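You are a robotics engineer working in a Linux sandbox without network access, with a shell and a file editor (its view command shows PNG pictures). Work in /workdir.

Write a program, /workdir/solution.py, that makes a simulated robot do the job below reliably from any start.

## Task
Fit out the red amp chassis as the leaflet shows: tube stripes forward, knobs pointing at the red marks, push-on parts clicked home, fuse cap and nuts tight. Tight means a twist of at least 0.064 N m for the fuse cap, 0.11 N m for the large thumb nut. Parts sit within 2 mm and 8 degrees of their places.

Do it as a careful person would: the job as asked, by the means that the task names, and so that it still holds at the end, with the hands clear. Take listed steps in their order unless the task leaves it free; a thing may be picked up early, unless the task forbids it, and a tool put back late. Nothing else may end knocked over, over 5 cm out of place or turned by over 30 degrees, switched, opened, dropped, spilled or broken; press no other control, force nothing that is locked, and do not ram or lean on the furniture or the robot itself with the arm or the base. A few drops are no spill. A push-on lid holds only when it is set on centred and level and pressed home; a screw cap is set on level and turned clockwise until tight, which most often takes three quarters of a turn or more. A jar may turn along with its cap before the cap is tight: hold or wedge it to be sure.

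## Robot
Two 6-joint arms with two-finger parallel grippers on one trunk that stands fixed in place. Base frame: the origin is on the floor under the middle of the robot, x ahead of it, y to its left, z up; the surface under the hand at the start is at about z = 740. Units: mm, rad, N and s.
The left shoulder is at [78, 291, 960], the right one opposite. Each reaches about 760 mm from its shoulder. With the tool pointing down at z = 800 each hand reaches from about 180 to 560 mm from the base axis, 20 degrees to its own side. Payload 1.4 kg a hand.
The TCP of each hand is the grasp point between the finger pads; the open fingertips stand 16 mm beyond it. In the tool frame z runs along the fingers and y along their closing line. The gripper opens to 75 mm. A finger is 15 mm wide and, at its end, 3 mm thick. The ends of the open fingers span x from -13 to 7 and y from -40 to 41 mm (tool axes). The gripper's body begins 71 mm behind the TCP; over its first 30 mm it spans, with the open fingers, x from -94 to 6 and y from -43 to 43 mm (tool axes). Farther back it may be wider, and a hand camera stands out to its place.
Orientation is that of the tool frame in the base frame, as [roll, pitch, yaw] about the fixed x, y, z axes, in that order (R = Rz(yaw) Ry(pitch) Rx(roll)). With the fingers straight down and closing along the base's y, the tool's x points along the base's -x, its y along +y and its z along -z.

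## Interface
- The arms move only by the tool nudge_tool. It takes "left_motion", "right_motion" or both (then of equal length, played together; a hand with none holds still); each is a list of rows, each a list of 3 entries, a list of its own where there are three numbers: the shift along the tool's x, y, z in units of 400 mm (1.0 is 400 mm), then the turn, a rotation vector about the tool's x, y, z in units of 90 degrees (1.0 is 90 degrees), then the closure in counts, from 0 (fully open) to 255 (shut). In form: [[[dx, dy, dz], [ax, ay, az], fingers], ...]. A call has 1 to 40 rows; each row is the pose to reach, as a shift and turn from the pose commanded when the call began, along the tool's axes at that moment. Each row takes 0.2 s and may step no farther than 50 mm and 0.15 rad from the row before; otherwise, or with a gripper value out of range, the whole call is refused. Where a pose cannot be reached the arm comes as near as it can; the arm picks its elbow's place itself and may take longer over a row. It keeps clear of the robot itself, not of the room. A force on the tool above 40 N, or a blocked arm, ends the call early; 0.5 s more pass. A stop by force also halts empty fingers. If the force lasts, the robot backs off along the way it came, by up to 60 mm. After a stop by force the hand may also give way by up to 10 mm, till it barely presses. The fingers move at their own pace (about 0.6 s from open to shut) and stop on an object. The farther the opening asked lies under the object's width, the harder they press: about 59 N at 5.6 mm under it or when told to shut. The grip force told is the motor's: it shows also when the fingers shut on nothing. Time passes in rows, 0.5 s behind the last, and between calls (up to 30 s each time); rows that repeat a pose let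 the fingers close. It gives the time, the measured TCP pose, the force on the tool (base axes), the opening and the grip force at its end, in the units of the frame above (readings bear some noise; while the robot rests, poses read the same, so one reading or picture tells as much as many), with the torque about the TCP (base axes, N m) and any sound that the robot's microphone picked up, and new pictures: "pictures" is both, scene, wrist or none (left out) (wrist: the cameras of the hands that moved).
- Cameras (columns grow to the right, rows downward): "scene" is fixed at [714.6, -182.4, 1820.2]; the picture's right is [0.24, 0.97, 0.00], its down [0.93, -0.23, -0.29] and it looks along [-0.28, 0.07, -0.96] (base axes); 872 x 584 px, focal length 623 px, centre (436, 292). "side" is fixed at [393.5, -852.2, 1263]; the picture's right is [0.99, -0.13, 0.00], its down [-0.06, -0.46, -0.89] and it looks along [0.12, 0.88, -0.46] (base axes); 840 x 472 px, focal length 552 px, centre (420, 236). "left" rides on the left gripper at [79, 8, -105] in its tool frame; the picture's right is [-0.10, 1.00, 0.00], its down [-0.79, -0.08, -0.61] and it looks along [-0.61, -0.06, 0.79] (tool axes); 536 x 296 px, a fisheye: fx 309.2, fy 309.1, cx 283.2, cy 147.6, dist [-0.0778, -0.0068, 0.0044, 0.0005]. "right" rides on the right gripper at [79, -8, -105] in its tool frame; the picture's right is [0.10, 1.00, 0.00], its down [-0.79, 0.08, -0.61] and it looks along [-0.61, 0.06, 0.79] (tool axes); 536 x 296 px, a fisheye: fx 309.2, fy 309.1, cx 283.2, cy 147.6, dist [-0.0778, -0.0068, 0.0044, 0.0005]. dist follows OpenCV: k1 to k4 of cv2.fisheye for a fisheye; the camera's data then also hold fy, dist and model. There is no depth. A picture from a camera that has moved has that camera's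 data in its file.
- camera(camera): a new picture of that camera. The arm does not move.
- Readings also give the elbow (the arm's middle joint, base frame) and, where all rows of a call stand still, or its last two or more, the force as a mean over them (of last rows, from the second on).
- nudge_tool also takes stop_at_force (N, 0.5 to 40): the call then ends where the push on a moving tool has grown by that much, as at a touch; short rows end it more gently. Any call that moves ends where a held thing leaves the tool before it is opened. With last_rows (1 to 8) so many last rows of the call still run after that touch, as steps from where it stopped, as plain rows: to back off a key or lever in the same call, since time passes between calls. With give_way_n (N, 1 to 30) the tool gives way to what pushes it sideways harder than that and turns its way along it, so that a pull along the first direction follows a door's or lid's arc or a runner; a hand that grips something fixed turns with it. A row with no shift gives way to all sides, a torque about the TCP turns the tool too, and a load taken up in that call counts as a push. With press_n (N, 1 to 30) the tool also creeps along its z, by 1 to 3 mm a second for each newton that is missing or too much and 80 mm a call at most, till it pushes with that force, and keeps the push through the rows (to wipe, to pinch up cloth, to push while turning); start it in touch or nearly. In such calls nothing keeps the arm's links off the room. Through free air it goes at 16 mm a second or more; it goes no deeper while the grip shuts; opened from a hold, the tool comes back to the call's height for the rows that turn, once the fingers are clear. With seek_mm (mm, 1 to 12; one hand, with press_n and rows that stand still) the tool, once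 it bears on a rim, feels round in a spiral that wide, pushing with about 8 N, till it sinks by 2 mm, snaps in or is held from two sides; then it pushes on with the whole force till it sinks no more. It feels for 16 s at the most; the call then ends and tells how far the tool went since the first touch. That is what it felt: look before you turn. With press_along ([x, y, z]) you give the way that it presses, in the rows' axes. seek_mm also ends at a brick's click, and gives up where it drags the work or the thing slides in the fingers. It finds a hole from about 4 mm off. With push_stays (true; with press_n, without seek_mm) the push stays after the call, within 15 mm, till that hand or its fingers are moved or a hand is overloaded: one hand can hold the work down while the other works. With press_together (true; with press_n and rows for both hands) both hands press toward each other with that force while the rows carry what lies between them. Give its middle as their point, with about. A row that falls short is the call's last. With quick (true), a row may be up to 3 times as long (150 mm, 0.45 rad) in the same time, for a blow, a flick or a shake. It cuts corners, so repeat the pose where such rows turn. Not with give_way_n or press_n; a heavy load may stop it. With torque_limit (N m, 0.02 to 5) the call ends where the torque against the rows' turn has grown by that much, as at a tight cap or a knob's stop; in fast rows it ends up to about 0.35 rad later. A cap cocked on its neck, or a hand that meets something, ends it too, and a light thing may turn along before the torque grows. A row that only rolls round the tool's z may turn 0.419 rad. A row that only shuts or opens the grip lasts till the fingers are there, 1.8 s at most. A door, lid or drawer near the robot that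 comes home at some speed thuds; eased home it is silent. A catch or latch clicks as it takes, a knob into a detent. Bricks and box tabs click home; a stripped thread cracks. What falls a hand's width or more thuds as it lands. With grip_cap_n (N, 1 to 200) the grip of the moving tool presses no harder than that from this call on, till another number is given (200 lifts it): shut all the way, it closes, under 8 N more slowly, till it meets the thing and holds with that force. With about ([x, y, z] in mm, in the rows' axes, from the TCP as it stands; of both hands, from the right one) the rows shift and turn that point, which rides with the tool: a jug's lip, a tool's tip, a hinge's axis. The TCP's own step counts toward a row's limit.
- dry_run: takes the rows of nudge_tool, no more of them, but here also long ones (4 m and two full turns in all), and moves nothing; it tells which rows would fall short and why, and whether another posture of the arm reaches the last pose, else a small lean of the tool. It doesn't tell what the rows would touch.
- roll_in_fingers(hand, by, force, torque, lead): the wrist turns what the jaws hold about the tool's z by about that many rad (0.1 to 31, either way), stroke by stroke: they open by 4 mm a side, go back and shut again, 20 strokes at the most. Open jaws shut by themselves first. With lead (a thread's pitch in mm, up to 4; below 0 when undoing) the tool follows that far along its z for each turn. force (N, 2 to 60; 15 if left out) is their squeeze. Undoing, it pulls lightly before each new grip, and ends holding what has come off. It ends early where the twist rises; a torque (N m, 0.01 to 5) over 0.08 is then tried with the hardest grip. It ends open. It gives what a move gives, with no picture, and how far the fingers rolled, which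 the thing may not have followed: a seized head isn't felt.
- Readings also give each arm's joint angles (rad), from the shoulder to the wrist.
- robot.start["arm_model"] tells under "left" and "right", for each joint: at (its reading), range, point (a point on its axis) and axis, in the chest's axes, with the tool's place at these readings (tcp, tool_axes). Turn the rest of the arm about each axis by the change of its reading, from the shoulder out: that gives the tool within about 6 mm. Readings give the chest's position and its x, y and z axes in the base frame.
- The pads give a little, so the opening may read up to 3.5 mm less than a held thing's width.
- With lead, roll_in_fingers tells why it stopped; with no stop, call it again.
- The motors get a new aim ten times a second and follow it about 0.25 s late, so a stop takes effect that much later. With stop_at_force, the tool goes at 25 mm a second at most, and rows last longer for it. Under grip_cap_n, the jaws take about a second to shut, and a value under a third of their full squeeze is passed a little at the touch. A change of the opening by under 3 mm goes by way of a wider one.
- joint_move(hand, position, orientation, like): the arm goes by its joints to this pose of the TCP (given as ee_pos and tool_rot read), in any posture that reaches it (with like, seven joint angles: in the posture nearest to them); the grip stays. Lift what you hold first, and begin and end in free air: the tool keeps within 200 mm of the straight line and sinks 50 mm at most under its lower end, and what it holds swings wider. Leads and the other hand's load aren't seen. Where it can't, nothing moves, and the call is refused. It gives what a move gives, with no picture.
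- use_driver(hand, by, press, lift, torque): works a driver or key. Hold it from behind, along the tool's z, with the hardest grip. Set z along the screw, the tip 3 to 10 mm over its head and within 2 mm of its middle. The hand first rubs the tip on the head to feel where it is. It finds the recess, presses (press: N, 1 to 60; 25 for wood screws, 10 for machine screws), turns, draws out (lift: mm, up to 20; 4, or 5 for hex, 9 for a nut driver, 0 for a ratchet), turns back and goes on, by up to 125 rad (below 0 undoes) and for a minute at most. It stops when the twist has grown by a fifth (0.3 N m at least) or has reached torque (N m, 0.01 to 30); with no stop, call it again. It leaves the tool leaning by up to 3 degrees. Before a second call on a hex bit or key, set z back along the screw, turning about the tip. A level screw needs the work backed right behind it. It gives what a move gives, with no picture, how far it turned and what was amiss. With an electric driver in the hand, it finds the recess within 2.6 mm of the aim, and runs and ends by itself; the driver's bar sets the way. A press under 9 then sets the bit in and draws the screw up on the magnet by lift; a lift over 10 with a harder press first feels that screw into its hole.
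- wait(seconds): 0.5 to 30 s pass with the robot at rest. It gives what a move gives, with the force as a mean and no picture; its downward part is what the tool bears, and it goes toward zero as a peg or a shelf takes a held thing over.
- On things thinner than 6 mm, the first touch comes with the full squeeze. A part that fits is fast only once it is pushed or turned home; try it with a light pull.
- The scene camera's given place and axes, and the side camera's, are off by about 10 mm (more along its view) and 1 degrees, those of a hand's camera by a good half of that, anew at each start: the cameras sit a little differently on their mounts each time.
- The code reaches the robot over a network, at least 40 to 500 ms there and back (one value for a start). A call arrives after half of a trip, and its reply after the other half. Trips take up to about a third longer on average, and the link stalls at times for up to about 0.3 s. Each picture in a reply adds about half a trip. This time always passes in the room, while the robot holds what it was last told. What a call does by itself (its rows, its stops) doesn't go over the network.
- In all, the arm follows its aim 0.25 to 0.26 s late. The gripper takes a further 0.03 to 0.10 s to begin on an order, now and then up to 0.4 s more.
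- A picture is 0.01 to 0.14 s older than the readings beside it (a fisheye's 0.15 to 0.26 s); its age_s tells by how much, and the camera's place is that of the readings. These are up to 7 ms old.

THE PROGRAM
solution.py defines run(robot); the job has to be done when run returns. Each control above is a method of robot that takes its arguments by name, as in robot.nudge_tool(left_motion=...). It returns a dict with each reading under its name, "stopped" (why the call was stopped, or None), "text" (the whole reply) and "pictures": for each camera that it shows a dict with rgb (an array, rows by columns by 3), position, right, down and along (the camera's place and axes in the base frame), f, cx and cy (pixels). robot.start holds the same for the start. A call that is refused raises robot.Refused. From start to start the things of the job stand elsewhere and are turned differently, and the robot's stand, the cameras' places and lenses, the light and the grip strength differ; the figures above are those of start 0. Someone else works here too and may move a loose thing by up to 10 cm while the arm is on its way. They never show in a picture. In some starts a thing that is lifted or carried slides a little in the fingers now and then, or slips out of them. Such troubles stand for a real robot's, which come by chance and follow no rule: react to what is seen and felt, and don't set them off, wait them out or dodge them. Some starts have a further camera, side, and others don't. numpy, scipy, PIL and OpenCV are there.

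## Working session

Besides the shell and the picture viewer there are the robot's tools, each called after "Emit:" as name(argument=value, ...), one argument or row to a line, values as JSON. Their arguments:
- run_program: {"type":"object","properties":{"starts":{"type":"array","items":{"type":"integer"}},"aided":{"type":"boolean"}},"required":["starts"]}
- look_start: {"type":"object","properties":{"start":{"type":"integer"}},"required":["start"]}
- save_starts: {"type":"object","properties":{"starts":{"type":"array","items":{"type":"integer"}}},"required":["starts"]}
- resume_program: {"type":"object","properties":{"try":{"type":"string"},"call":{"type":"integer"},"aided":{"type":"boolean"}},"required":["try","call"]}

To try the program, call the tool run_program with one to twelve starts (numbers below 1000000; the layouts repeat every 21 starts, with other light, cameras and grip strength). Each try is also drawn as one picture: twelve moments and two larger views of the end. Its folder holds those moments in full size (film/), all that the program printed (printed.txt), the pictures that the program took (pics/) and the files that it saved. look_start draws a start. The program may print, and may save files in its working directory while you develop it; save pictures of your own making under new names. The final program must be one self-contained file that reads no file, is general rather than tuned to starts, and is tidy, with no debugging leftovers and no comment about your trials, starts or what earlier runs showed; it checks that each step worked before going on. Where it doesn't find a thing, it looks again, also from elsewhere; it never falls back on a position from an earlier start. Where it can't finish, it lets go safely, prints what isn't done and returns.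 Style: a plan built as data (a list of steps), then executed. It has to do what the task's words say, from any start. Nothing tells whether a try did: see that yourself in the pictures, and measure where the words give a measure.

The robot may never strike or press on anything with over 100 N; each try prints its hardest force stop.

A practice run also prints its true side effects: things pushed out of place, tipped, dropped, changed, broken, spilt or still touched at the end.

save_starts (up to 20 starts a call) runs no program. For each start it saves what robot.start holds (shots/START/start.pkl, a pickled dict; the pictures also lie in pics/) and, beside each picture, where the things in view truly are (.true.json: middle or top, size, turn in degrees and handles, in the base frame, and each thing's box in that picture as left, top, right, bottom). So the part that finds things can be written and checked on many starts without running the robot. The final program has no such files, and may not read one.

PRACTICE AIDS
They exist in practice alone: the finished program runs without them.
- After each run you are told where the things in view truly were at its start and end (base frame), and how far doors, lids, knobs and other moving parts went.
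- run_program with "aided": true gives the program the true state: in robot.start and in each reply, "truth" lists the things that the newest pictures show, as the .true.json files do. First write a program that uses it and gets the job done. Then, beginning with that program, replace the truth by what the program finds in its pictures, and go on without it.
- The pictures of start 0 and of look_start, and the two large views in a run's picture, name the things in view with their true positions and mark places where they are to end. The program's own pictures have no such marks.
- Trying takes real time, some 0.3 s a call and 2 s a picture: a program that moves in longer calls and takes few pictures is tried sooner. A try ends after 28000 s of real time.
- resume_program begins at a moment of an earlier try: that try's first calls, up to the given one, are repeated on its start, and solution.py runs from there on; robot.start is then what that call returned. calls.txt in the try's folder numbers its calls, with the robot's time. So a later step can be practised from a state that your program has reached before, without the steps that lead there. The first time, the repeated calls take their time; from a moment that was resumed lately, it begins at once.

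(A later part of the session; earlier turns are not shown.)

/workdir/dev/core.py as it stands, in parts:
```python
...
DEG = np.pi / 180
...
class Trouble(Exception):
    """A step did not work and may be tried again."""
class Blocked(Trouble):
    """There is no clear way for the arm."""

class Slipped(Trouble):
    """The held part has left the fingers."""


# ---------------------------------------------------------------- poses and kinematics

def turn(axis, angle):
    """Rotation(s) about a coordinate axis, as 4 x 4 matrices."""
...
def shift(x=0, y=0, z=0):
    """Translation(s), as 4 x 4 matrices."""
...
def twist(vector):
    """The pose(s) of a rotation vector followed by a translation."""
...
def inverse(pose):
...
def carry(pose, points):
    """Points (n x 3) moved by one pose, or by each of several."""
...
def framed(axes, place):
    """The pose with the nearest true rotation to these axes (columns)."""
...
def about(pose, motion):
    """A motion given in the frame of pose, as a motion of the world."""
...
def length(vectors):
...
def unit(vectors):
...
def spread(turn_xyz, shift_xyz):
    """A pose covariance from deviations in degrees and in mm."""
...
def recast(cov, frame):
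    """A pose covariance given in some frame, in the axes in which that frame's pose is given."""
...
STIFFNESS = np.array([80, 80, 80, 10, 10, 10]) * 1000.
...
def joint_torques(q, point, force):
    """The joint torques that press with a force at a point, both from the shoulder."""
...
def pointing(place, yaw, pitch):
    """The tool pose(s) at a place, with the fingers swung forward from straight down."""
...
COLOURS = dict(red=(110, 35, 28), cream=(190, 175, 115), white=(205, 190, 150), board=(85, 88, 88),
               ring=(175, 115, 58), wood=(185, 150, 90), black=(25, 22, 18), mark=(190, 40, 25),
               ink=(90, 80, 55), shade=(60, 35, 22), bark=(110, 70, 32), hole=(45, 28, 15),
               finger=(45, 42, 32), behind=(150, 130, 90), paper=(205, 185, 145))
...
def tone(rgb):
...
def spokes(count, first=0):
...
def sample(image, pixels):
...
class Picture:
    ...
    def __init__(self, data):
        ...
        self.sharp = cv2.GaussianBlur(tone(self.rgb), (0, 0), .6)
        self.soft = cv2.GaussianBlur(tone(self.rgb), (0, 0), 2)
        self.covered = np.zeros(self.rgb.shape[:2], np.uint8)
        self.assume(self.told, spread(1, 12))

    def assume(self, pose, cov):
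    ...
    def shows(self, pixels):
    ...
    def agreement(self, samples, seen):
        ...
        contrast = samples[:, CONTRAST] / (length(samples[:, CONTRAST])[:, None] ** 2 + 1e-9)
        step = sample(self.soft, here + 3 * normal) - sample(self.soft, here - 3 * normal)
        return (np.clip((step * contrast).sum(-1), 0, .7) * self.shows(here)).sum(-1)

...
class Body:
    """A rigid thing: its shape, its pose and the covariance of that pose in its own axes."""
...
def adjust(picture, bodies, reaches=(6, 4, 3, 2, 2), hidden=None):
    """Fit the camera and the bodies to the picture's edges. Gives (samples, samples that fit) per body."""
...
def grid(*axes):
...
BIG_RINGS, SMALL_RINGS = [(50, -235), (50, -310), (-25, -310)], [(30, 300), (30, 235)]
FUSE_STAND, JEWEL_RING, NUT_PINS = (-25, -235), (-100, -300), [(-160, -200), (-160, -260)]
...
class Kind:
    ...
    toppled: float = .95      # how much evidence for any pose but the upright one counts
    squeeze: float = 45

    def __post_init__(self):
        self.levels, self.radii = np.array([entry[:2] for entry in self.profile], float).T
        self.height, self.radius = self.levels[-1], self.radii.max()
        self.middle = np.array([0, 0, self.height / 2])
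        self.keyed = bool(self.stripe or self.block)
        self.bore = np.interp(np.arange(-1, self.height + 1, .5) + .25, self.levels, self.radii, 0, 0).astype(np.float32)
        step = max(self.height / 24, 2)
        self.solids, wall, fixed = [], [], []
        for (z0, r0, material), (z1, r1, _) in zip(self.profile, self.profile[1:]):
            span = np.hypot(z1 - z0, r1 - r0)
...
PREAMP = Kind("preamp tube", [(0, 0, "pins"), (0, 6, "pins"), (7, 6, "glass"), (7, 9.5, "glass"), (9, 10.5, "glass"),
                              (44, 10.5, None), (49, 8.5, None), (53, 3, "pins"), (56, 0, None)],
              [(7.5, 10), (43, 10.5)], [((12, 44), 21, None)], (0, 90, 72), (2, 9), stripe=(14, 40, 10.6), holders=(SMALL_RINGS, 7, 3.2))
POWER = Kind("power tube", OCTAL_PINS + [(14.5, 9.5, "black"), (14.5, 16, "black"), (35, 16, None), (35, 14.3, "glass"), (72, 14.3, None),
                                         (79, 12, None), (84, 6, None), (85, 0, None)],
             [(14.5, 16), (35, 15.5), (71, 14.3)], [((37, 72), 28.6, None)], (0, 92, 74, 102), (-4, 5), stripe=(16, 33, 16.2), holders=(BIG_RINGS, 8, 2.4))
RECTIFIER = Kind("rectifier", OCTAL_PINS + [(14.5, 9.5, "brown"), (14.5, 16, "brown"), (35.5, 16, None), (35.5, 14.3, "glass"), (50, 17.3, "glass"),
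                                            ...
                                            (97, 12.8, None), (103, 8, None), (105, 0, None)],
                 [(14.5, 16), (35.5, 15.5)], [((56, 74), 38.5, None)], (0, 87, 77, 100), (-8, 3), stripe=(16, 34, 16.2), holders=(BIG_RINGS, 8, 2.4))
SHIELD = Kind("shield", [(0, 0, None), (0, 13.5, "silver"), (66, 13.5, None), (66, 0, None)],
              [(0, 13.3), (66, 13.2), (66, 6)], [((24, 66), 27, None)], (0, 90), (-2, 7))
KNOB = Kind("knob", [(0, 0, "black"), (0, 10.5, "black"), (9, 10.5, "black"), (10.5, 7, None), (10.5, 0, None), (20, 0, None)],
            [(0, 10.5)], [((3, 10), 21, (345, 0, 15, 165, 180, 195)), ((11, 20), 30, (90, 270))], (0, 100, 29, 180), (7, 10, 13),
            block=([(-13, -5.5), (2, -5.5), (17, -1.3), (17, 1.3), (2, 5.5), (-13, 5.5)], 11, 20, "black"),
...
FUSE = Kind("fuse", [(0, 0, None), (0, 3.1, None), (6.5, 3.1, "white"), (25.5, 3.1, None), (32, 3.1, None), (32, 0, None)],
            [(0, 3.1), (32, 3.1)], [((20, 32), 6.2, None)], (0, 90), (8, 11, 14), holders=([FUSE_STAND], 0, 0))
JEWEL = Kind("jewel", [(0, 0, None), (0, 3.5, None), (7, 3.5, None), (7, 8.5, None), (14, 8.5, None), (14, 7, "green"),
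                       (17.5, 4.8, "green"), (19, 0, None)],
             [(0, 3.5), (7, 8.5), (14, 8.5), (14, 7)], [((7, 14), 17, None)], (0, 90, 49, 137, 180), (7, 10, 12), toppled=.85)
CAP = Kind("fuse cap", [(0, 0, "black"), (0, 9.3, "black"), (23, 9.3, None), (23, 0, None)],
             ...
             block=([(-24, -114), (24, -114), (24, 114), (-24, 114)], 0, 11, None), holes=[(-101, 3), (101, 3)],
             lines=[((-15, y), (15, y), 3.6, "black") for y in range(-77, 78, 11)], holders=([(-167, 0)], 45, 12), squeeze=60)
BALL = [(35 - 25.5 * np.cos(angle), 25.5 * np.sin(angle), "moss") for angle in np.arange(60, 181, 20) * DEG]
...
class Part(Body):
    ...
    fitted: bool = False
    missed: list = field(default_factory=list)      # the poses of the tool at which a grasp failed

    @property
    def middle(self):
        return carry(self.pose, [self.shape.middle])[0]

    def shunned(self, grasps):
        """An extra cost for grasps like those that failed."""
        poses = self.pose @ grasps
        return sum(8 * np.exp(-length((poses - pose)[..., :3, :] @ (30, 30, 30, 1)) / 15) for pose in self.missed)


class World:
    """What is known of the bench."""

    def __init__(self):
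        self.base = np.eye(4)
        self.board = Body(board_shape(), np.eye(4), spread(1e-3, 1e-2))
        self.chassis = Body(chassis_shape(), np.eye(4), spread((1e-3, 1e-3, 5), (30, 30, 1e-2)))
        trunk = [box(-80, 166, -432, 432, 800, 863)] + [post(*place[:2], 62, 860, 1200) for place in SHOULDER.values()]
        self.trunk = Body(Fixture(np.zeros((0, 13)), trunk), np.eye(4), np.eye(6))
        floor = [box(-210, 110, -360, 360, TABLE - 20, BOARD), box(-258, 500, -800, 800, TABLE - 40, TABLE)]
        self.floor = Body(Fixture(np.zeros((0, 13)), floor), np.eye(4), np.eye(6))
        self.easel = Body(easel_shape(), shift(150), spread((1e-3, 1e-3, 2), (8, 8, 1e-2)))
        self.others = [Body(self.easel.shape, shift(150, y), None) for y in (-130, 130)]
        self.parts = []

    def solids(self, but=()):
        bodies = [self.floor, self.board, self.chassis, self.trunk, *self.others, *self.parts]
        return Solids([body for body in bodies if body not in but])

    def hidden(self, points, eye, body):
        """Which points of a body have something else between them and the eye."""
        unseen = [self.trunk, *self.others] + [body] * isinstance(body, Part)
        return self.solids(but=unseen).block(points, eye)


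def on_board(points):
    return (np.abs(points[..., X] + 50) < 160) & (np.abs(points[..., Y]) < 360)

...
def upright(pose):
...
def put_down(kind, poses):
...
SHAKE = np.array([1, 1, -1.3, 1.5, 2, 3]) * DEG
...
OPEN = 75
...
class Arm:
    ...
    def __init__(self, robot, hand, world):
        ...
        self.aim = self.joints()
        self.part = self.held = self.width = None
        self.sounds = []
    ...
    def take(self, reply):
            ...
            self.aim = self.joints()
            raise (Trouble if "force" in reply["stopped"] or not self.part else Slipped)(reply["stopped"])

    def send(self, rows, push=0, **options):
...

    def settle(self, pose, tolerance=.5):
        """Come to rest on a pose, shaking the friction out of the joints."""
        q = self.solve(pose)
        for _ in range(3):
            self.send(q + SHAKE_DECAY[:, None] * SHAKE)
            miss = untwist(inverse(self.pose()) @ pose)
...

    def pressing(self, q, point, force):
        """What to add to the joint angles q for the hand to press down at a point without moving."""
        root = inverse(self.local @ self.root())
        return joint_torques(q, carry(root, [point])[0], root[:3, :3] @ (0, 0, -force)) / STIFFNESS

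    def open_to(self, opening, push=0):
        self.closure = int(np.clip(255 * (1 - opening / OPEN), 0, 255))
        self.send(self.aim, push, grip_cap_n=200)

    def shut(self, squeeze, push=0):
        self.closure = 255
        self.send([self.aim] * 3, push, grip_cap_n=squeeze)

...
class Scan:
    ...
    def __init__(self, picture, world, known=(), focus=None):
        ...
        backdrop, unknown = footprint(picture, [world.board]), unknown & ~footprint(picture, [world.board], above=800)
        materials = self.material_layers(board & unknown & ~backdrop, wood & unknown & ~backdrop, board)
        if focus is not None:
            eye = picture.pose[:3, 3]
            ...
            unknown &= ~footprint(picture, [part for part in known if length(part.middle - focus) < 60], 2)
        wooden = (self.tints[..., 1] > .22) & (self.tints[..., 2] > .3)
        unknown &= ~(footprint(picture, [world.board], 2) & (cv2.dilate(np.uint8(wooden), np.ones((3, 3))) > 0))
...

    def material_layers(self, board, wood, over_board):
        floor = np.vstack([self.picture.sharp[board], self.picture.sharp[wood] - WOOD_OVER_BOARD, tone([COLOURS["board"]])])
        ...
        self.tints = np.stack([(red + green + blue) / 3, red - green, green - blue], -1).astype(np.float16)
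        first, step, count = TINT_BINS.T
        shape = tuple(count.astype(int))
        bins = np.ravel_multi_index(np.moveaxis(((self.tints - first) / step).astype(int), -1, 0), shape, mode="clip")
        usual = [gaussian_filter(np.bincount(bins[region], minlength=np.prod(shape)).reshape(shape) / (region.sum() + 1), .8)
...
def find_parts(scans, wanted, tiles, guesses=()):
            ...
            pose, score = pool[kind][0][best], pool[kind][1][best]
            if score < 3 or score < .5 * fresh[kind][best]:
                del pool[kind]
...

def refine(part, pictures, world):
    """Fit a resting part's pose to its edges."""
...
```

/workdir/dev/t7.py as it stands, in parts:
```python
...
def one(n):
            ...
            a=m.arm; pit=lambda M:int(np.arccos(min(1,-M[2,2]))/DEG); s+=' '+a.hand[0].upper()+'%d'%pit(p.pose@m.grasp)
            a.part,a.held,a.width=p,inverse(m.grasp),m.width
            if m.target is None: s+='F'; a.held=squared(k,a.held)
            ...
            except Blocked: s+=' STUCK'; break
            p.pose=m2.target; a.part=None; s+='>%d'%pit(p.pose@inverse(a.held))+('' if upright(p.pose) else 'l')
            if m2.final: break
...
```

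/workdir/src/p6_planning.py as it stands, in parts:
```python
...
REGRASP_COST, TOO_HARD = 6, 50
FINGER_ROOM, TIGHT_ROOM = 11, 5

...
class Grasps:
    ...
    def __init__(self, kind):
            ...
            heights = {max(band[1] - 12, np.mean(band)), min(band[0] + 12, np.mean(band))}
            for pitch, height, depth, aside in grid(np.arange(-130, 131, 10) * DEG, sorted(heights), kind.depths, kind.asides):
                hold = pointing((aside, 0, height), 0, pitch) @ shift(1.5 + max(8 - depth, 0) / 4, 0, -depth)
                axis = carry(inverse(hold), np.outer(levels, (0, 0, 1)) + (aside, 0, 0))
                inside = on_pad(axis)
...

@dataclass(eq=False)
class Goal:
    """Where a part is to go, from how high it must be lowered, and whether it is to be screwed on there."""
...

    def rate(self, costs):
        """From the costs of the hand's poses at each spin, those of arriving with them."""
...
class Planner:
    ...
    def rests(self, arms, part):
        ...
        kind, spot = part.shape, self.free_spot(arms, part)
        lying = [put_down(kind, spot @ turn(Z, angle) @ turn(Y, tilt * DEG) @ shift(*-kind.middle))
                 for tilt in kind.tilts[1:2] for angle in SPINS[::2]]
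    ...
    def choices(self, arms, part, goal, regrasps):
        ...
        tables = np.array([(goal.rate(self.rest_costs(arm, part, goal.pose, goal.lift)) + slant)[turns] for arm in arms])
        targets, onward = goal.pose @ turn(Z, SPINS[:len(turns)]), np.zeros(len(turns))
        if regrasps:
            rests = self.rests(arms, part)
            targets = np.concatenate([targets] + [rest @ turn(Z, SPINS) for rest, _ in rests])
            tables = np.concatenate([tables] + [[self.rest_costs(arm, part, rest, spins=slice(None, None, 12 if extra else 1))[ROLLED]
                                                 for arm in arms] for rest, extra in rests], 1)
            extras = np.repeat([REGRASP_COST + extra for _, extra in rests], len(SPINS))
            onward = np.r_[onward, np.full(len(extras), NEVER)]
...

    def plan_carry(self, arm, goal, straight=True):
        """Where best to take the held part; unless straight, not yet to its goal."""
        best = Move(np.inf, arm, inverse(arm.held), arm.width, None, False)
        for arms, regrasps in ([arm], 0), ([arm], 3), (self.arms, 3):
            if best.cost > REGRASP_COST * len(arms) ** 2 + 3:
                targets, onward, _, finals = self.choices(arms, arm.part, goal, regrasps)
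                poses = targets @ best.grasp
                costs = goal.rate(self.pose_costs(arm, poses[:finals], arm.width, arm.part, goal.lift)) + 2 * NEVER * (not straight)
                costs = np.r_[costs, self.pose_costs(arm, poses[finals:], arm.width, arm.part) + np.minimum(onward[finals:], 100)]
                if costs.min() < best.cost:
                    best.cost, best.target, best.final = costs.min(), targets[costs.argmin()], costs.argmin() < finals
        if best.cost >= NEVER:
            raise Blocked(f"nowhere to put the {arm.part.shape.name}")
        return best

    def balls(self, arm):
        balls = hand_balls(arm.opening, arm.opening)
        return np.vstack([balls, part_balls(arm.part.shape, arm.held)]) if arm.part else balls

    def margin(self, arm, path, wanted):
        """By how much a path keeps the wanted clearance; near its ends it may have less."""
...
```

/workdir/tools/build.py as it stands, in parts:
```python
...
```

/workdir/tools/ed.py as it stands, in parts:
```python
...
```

```bash
cd /workdir; cat > /tmp/e.py <<'E'
from ed import *
# ---- shapes
sub('p3','''    squeeze: float = 45

''','''    squeeze: float = 45
    least: float = 8          # the score under which a find is not believed
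    hole: float = 0           # the radius of the hole that tells its closed end from its open one

''')
sub('p3','''        self.keyed = bool(self.stripe or self.block)
''','''        self.keyed = bool(self.stripe or self.block)
        self.variants = turn(Z, np.arange(0, 360, 3 if self.stripe else 360) * DEG)
        if self.hole:
            self.variants = about(shift(*self.middle), turn(Y, (0, np.pi)))
''')
sub('p3','holders=(SMALL_RINGS, 7, 3.2))','holders=(SMALL_RINGS, 7, 3.2), least=6)')
sub('p3','stripe=(16, 33, 16.2), holders=(BIG_RINGS, 8, 2.4))','stripe=(16, 33, 16.2), holders=(BIG_RINGS, 8, 2.4), least=13)')
sub('p3','stripe=(16, 34, 16.2), holders=(BIG_RINGS, 8, 2.4))','stripe=(16, 34, 16.2), holders=(BIG_RINGS, 8, 2.4), least=15)')
sub('p3','(0, 90), (-2, 7))','(0, 90), (-2, 7), least=9, hole=6)')
sub('p3','holders=([FUSE_STAND], 0, 0))','holders=([FUSE_STAND], 0, 0), least=2)')
sub('p3','(7, 10, 12), toppled=.85)','(7, 10, 12), toppled=.85, least=5)')
sub('p3','squeeze=60)','squeeze=60, least=18)')
# ---- world
between('p4','''    missed: list = field''','''    @property
    def middle''','''    missed: list = field(default_factory=list)      # the poses of the tool at which a grasp failed
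    odds: np.ndarray = None                         # for each variant of its pose, as logarithms; the first is the best

    def __post_init__(self):
        self.odds = np.zeros(len(self.shape.variants))
        self.odds[0] = 3 * (self.shape.hole and self.pose[Z, Z] > .99)

    @property
    def chances(self):
        chances = np.exp(self.odds - self.odds.max())
        return chances / chances.sum()

    def within(self, degrees):
        """The chance that its stripe or its closed end is this near to where it is thought to be."""
        return self.chances[self.shape.variants[:, X, X] > np.cos(degrees * DEG)].sum()

    @property
    def known(self):
        return self.within(22) > .85

    def weigh(self, evidence):
        """Add to the odds and take on the best variant."""
        self.odds = self.odds + evidence
        best = sum(gaussian_filter(self.chances, width, mode="wrap") for width in (.8, 12)).argmax()
        self.pose, self.odds = self.pose @ self.shape.variants[best], np.roll(self.odds, -best)

    def doubt(self, degrees):
        """Allow for its having rolled a little."""
        chances = gaussian_filter(self.chances, degrees / 3, mode="wrap") if self.shape.stripe else self.chances
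        self.odds = np.log(chances + .01 / len(chances))

    def succeed(self, former):
        """Take over what was known of the same part, unless it has moved."""
        poses = self.pose @ self.shape.variants
        nearest = poses[(poses[:, :3, :3] * former.pose[:3, :3]).sum((1, 2)).argmax()]
        if length(self.middle - former.middle) < 12 and nearest[:3, Z] @ former.pose[:3, Z] > .9:
            self.pose, self.odds, self.missed = nearest, former.odds, former.missed

''')
# ---- arm
sub('p5','''    def settle(self, pose, tolerance=.5):
        """Come to rest on a pose, shaking the friction out of the joints."""
        q = self.solve(pose)
        for _ in range(3):
            self.send(q + SHAKE_DECAY[:, None] * SHAKE)''','''    def settle(self, pose, tolerance=.6, gently=False):
        """Come to rest on a pose, shaking the friction out of the joints."""
        q = self.solve(pose)
        for _ in range(3):
            self.send(q + SHAKE_DECAY[3 * gently:, None] * SHAKE)''')
sub('p5','''    def pressing(self, q, point, force):
        """What to add to the joint angles q for the hand to press down at a point without moving."""
        root = inverse(self.local @ self.root())
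        return joint_torques(q, carry(root, [point])[0], root[:3, :3] @ (0, 0, -force)) / STIFFNESS

    def open_to(self, opening, push=0):
        self.closure = int(np.clip(255 * (1 - opening / OPEN), 0, 255))
        self.send(self.aim, push, grip_cap_n=200)

    def shut(self, squeeze, push=0):
        self.closure = 255
        self.send([self.aim] * 3, push, grip_cap_n=squeeze)''','''    def press(self, rows, point, force):
        """Go through rows of joint angles while pressing down at a point."""
        root, rows = inverse(self.local @ self.root()), np.array(rows)
        self.send(rows, joint_torques(rows, carry(root, [point])[0], root[:3, :3] @ (0, 0, -force)) / STIFFNESS)

    def relax(self):
        """Stop pushing on whatever the hand touches."""
        self.send(self.joints())

    def open_to(self, opening):
        self.closure = int(np.clip(255 * (1 - opening / OPEN), 0, 255))
        self.send(self.aim, grip_cap_n=200)

    def shut(self, squeeze):
        self.closure = 255
        self.send([self.aim] * 3, grip_cap_n=squeeze)''')
sub('p5','''            raise (Trouble if "force" in reply["stopped"] or not self.part else Slipped)(reply["stopped"])
''','''            raise Trouble(reply["stopped"])
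''')
sub('p1','''class Slipped(Trouble):
    """The held part has left the fingers."""


''','')
sub('p5','self.part = self.held = self.width = None','self.part = self.held = self.width = self.taken = None')
# ---- planner
sub('p6','''            for pitch, height, depth, aside in grid(np.arange(-130, 131, 10) * DEG, sorted(heights), kind.depths, kind.asides):
                hold = pointing((aside, 0, height), 0, pitch) @ shift(1.5 + max(8 - depth, 0) / 4, 0, -depth)
''','''            steepest = 180 if 180 in kind.tilts else 130
            for pitch, height, depth, aside in grid(np.arange(-steepest, steepest + 1, 10) * DEG, sorted(heights), kind.depths, kind.asides):
                corner = 4 * np.sin(2 * pitch) * (depth > 9 and kind.height < 22)
                hold = pointing((aside, 0, height), 0, pitch) @ shift(1.5 + max(8 - depth, 0) / 4 - corner, 0, -depth)
''')
between('p6','''    def rate(self, costs):''','''@dataclass(eq=False)
class Move''','''    def rate(self, costs, poses):
        """From the costs of the hand's poses at each spin, those of arriving with them."""
        pitch = np.arccos(np.clip(-poses[..., Z, Z], -1, 1)) / DEG
        strokes = np.cumprod([np.roll(costs, k, 0) < costs.min(0) + 4 for k in range(1, 13)], 0).sum(0)
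        turning = np.where(strokes > 2, 30 / np.maximum(strokes, 1), NEVER) * self.screwed
        return costs + turning + 1.5 * (pitch / 45) ** 2 + (np.maximum(pitch - 42, 0) / 6) ** 2


''')
between('p6','''        lying = [put_down(kind, spot''','''        targets, onward = goal''','''        tilts = kind.tilts if 180 in kind.tilts else kind.tilts[:2]
        return [(put_down(kind, spot @ turn(Z, angle) @ turn(Y, tilt * DEG) @ shift(*-kind.middle)), min(tilt, 2))
                for tilt in tilts for angle in (SPINS[::2] if tilt % 180 else [0])]

    def choices(self, arms, part, goal, regrasps):
        """Where the part may be taken next: the poses, what the rest of the way costs, and per arm the cost of each grasp there."""
        grasps, turns = self.grasps_of(part.shape), ROLLED[:1] if part.shape.keyed else ROLLED
        tables = np.array([goal.rate(self.rest_costs(arm, part, goal.pose, goal.lift), grasps.poses)[turns] for arm in arms])
''')
between('p6','''            targets = np.concatenate([targets] + [rest''','''            extras =''','''            targets = np.concatenate([targets] + [put_down(part.shape, rest @ turn(Z, SPINS)) for rest, _ in rests])
            tables = np.concatenate([tables] + [[self.rest_costs(arm, part, rest, spins=slice(None, None, 1 if abs(rest[Z, Z]) > .99 else 12))[ROLLED]
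                                                 for arm in arms] for rest, _ in rests], 1)
''')
between('p6','''    def plan_carry(''','''    def balls(''','''    def plan_carry(self, arm, goal, straight=True):
        """Where best to take the held part; unless straight, not yet to its goal."""
        part, grasp = arm.part, inverse(arm.held)
        attitude = framed(arm.taken[:3, :3], (0, 0, 0)) @ shift(*-part.shape.middle)
        targets = put_down(part.shape, self.free_spot([arm], part) @ turn(Z, SPINS[:1 if part.shape is GUARD else 24]) @ attitude)
        costs = self.pose_costs(arm, targets @ grasp, arm.width, part, room=TIGHT_ROOM) + TOO_HARD
        best = Move(costs.min(), arm, grasp, arm.width, targets[costs.argmin()], False)
        for arms, regrasps in ([arm], 0), ([arm], 3), (self.arms, 3):
            if best.cost > REGRASP_COST * len(arms) ** 2 + 3:
                targets, onward, _, finals = self.choices(arms, part, goal, regrasps)
                poses = targets @ grasp
                costs = goal.rate(self.pose_costs(arm, poses[:finals], arm.width, part, goal.lift), poses[:finals]) + NEVER * (not straight)
                costs = np.r_[costs, self.pose_costs(arm, poses[finals:], arm.width, part) + onward[finals:]]
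                if costs.min() < best.cost:
                    best = Move(costs.min(), arm, grasp, arm.width, targets[costs.argmin()], costs.argmin() < finals)
        if best.cost >= NEVER:
            raise Blocked(f"nowhere to put the {part.shape.name}")
        return best

''')
sub('/workdir/dev/t7.py',"a.part,a.held,a.width=p,inverse(m.grasp),m.width","a.part,a.held,a.width,a.taken=p,inverse(m.grasp),m.width,p.pose")
sub('/workdir/dev/t7.py',"('' if upright(p.pose) else 'l')","('' if upright(p.pose) else 'l%d'%(np.arccos(max(-1,p.pose[2,2]))/DEG))")
E
PYTHONPATH=tools python3 /tmp/e.py; python3 tools/build.py; cd dev; time python3 t7.py 2 4 8 10 11 13 14 9 2>&1| cut -c1-430
```

```text
2 cpu16 powe:12 R48>40(6) R19>19
4 cpu39 rect:7 R45F>32l87(14) R36>50(6) R0>0 | jewe:15 R41F>3l137(32) R36>9l90(23) R9>30l49(14) R9>39
8 cpu43 rect:15 R5>7l87(14) R27>59(6) R19>19 | knob:8 L1F>63l29(11) L0>29 | jewe:37 R39F>29(10) R0>0
10 cpu53 prea:8 L45F>44l90(29) L30>59(6) L0>0 | rect:9 R19F>20l87(14) R36>50 | jewe:15 R6F>23l137(43) R37>10l90(23) R10>31l49(14) R9>40
11 cpu30 prea:19 L11>9l90(16) L20>70(6) L0>0 | powe:8 R14F>5l92(16) R32>59(8) R40>40
13 cpu110 powe:9 R19F>4l92(15) R32>59(7) R29>29 | powe:19 R22>28l92(17) R32>59(7) R29>30 | knob:8 L24F>24l98(50) L8F>8l98(50) L8F>8l98(50) L8F>8l98(50) L8F>8l98(50) L8F>8l98(50)
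14 cpu29 powe:7 R45F>46l92(21) R22>70(10) R50>50
9 cpu50 rect:8 R38F>32l87(14) R27>59(6) R19>20 | powe:8 R39F>40l92(15) R22>70(7) R29>30 | jewe:14 R43F>43l90(22) R20>70(10) R0>0
real	3m31.643s
user	6m13.786s
sys	0m10.225s
```

```bash
cd /workdir; cat > /tmp/e.py <<'E'
from ed import *
sub('p3','((11, 20), 30, (90, 270))]','((11, 20), 30, (75, 90, 105, 255, 270, 285))]')
between('p6','''        part, grasp = arm.part, inverse(arm.held)''','''        for arms, regrasps in ([arm], 0), ([arm], 3)''','''        part, grasp, rng = arm.part, inverse(arm.held), np.random.default_rng(0)
        swings = turn(Z, rng.uniform(-np.pi, np.pi, 900) * (part.shape is not GUARD))
        if part.shape.extent < 35:
            swings = swings @ twist(rng.normal(size=(900, 6)) * (.6, .6, 0, 0, 0, 0))
        attitude = framed(arm.taken[:3, :3], (0, 0, 0)) @ shift(*-part.shape.middle)
        targets = put_down(part.shape, self.free_spot([arm], part) @ swings @ attitude)
        costs = self.pose_costs(arm, targets @ grasp, arm.width, part, room=TIGHT_ROOM) + TOO_HARD - 15 * targets[:, Z, Z]
        best = Move(costs.min(), arm, grasp, arm.width, targets[costs.argmin()], False)
''')
sub('p6','self.pose_costs(arm, poses[finals:], arm.width, part) + onward','self.pose_costs(arm, poses[finals:], arm.width, part, room=TIGHT_ROOM) + onward')
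sub('p6','FINGER_ROOM, TIGHT_ROOM = 11, 5','FINGER_ROOM, TIGHT_ROOM = 11, 6')
# ---- finding
sub('p2','''        self.soft = cv2.GaussianBlur(tone(self.rgb), (0, 0), 2)
''','')
sub('p2','''        step = sample(self.soft, here + 3 * normal) - sample(self.soft, here - 3 * normal)
''','''        soft = cv2.GaussianBlur(self.sharp, (0, 0), 1.9)
        step = sample(soft, here + 3 * normal) - sample(soft, here - 3 * normal)
''')
sub('p7','''        materials = self.material_layers(board & unknown & ~backdrop, wood & unknown & ~backdrop, board)
''','''        tints = self.tints(board & unknown & ~backdrop, wood & unknown & ~backdrop)
        materials = self.material_layers(tints, board & unknown & ~backdrop, board)
''')
sub('p7','(self.tints[..., 1] > .22) & (self.tints[..., 2] > .3)','(tints[..., 1] > .22) & (tints[..., 2] > .3)')
between('p7','''    def material_layers(''','''        first, step, count''','''    def tints(self, board, wood):
        floor = np.vstack([self.picture.sharp[board], self.picture.sharp[wood] - WOOD_OVER_BOARD, tone([COLOURS["board"]])])
        red, green, blue = np.moveaxis(self.picture.sharp - np.median(floor, 0), -1, 0)
        return np.stack([(red + green + blue) / 3, red - green, green - blue], -1)

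    def material_layers(self, tints, board, over_board):
''')
sub('p7','((self.tints - first)','((tints - first)')
sub('p7','''            if score < 3 or score''','''            if score < .6 * kind.least or score''')
between('p7','''def refine(''',None,'''def resting_spread(part, sway, slide, sink):
    """The covariance of a resting part's pose that may be off by sway degrees, by slide mm sideways and by sink mm in height."""
    lean = .2 if abs(part.pose[Z, Z]) > .999 else .7 * sway
    return recast(spread((lean, lean, sway), (slide, slide, sink)), inverse(part.pose) @ shift(*part.middle))


def best_near(scans, kind, pose, cov):
    """The pose that the scans speak for most, given an expected one and its covariance, and its score."""
    rng, root = np.random.default_rng(0), np.linalg.cholesky(cov)
    draws = np.vstack([np.zeros(6), rng.normal(size=(700, 6))])
    for level, scatter in (COARSE, .5), (COARSE, .3), (FINE, .15), (FINE, 0):
        poses = pose @ twist(draws @ root.T)
        scores = total_score(scans, kind, poses, level=level)[:, 0]
        order = np.argsort((draws ** 2).sum(1) * kind.least / 20 - scores)[:8]
        draws = np.vstack([draws[order], np.repeat(draws[order], 30, 0) + scatter * rng.normal(size=(240, 6))])
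    return poses[order[0]], scores[order[0]]


def refine(part, pictures, world, cov):
    """Fit a part's pose to its edges, and read its marks."""
    part.cov, evidence = cov, 0
    for picture in map(copy.copy, pictures):
        picture.assume(picture.pose, picture.cov + spread(.05, .2))
        adjust(picture, [part], (4, 3, 2, 2), world.hidden)
    for picture in map(copy.copy, pictures if len(part.odds) > 1 else []):
        picture.assume(picture.pose, spread(.05, .7))
        adjust(picture, [Body(part.shape, part.pose, spread(1e-3, 1e-2))], (3, 2, 2))
        evidence = evidence + mark_evidence(part, picture, world)
    part.weigh(evidence)


def mark_places(part, eyes):
    """For each variant, points on a tube's stripe or round a shield's hole and beside them, and how well each eye would see them."""
    kind, poses = part.shape, part.pose @ part.shape.variants
    if kind.hole:
        points, normal = np.array([(kind.hole + out) * spokes(12) + (0, 0, kind.height) for out in (-1.8, 1.8, 5)]), poses[:, :3, Z]
    else:
        low, high, radius = kind.stripe
        points = np.array([[(-radius * np.cos(angle), radius * np.sin(angle), z) for z in np.linspace(low + 2, high - 2, 12)]
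                           for angle in np.array([0, -2.9, 2.9]) / radius])
        normal = -poses[:, :3, X]
    points = carry(poses[:, None], points)
    views = unit(eyes[..., None, :] - points[:, 0].mean(1))
    clarity = np.clip(((views * normal).sum(-1) - (.25 if kind.hole else .45)) / .3, 0, 1)
    return points, clarity * np.clip(views[..., Z] / .4, .3 if kind is PREAMP else 1, 1)


def mark_evidence(part, picture, world):
    """For each variant of a part's pose, the log odds that the picture gives it."""
    eye = picture.pose[:3, 3]
    points, clarity = mark_places(part, eye)
    pixels = picture.pixels(points)
    seen = picture.shows(pixels).all(1) & (clarity > 0)[:, None]
    seen[seen] = ~world.hidden(points[:, 0][seen], eye, part)
    mark, beside, other = np.moveaxis(sample(picture.sharp, pixels).mean(-1), 1, 0)
    contrast = np.abs(mark - beside) - np.abs(other - beside) if part.shape.hole else mark - np.maximum(beside, other)
    contrast = np.sort(np.where(seen, contrast, np.inf), 1)[np.arange(len(seen)), seen.sum(1) // (2 if part.shape.hole else 4)]
    contrast = np.nan_to_num(contrast, posinf=0) / (.7 if part.shape in (POWER, RECTIFIER) else .2)
    lowest = -1.5 if part.shape.hole else -3
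    return clarity * (seen.mean(1) > .4) * np.clip(lowest + (6 - lowest) * contrast, lowest, 6 + np.maximum(contrast, 0))
''')
E
PYTHONPATH=tools python3 /tmp/e.py; python3 tools/build.py; cd dev; (time python3 t7.py 13 17 7 2>&1| cut -c1-430) 2>&1 | grep -v '^$\|user\|sys'
```

```text
13 cpu75 powe:10 R20F>4l92(15) R32>59(7) R29>29 | powe:19 R22>28l92(17) R32>59(7) R29>30 | knob:8 L22F>45l100(43) L40>30l29(12) L25>20
17 cpu41 rect:7 R28F>24l87(14) R27>59(6) R10>10 | knob:16 L23>30l100(16) L50>50
7 cpu50 shie:20 L40>40l90(20) L30>59(8) L0>0 | rect:14 R15>12l87(14) R26>59(6) R19>20 | knob:13 L30>30l29(12) L27>9
real	1m40.761s
```

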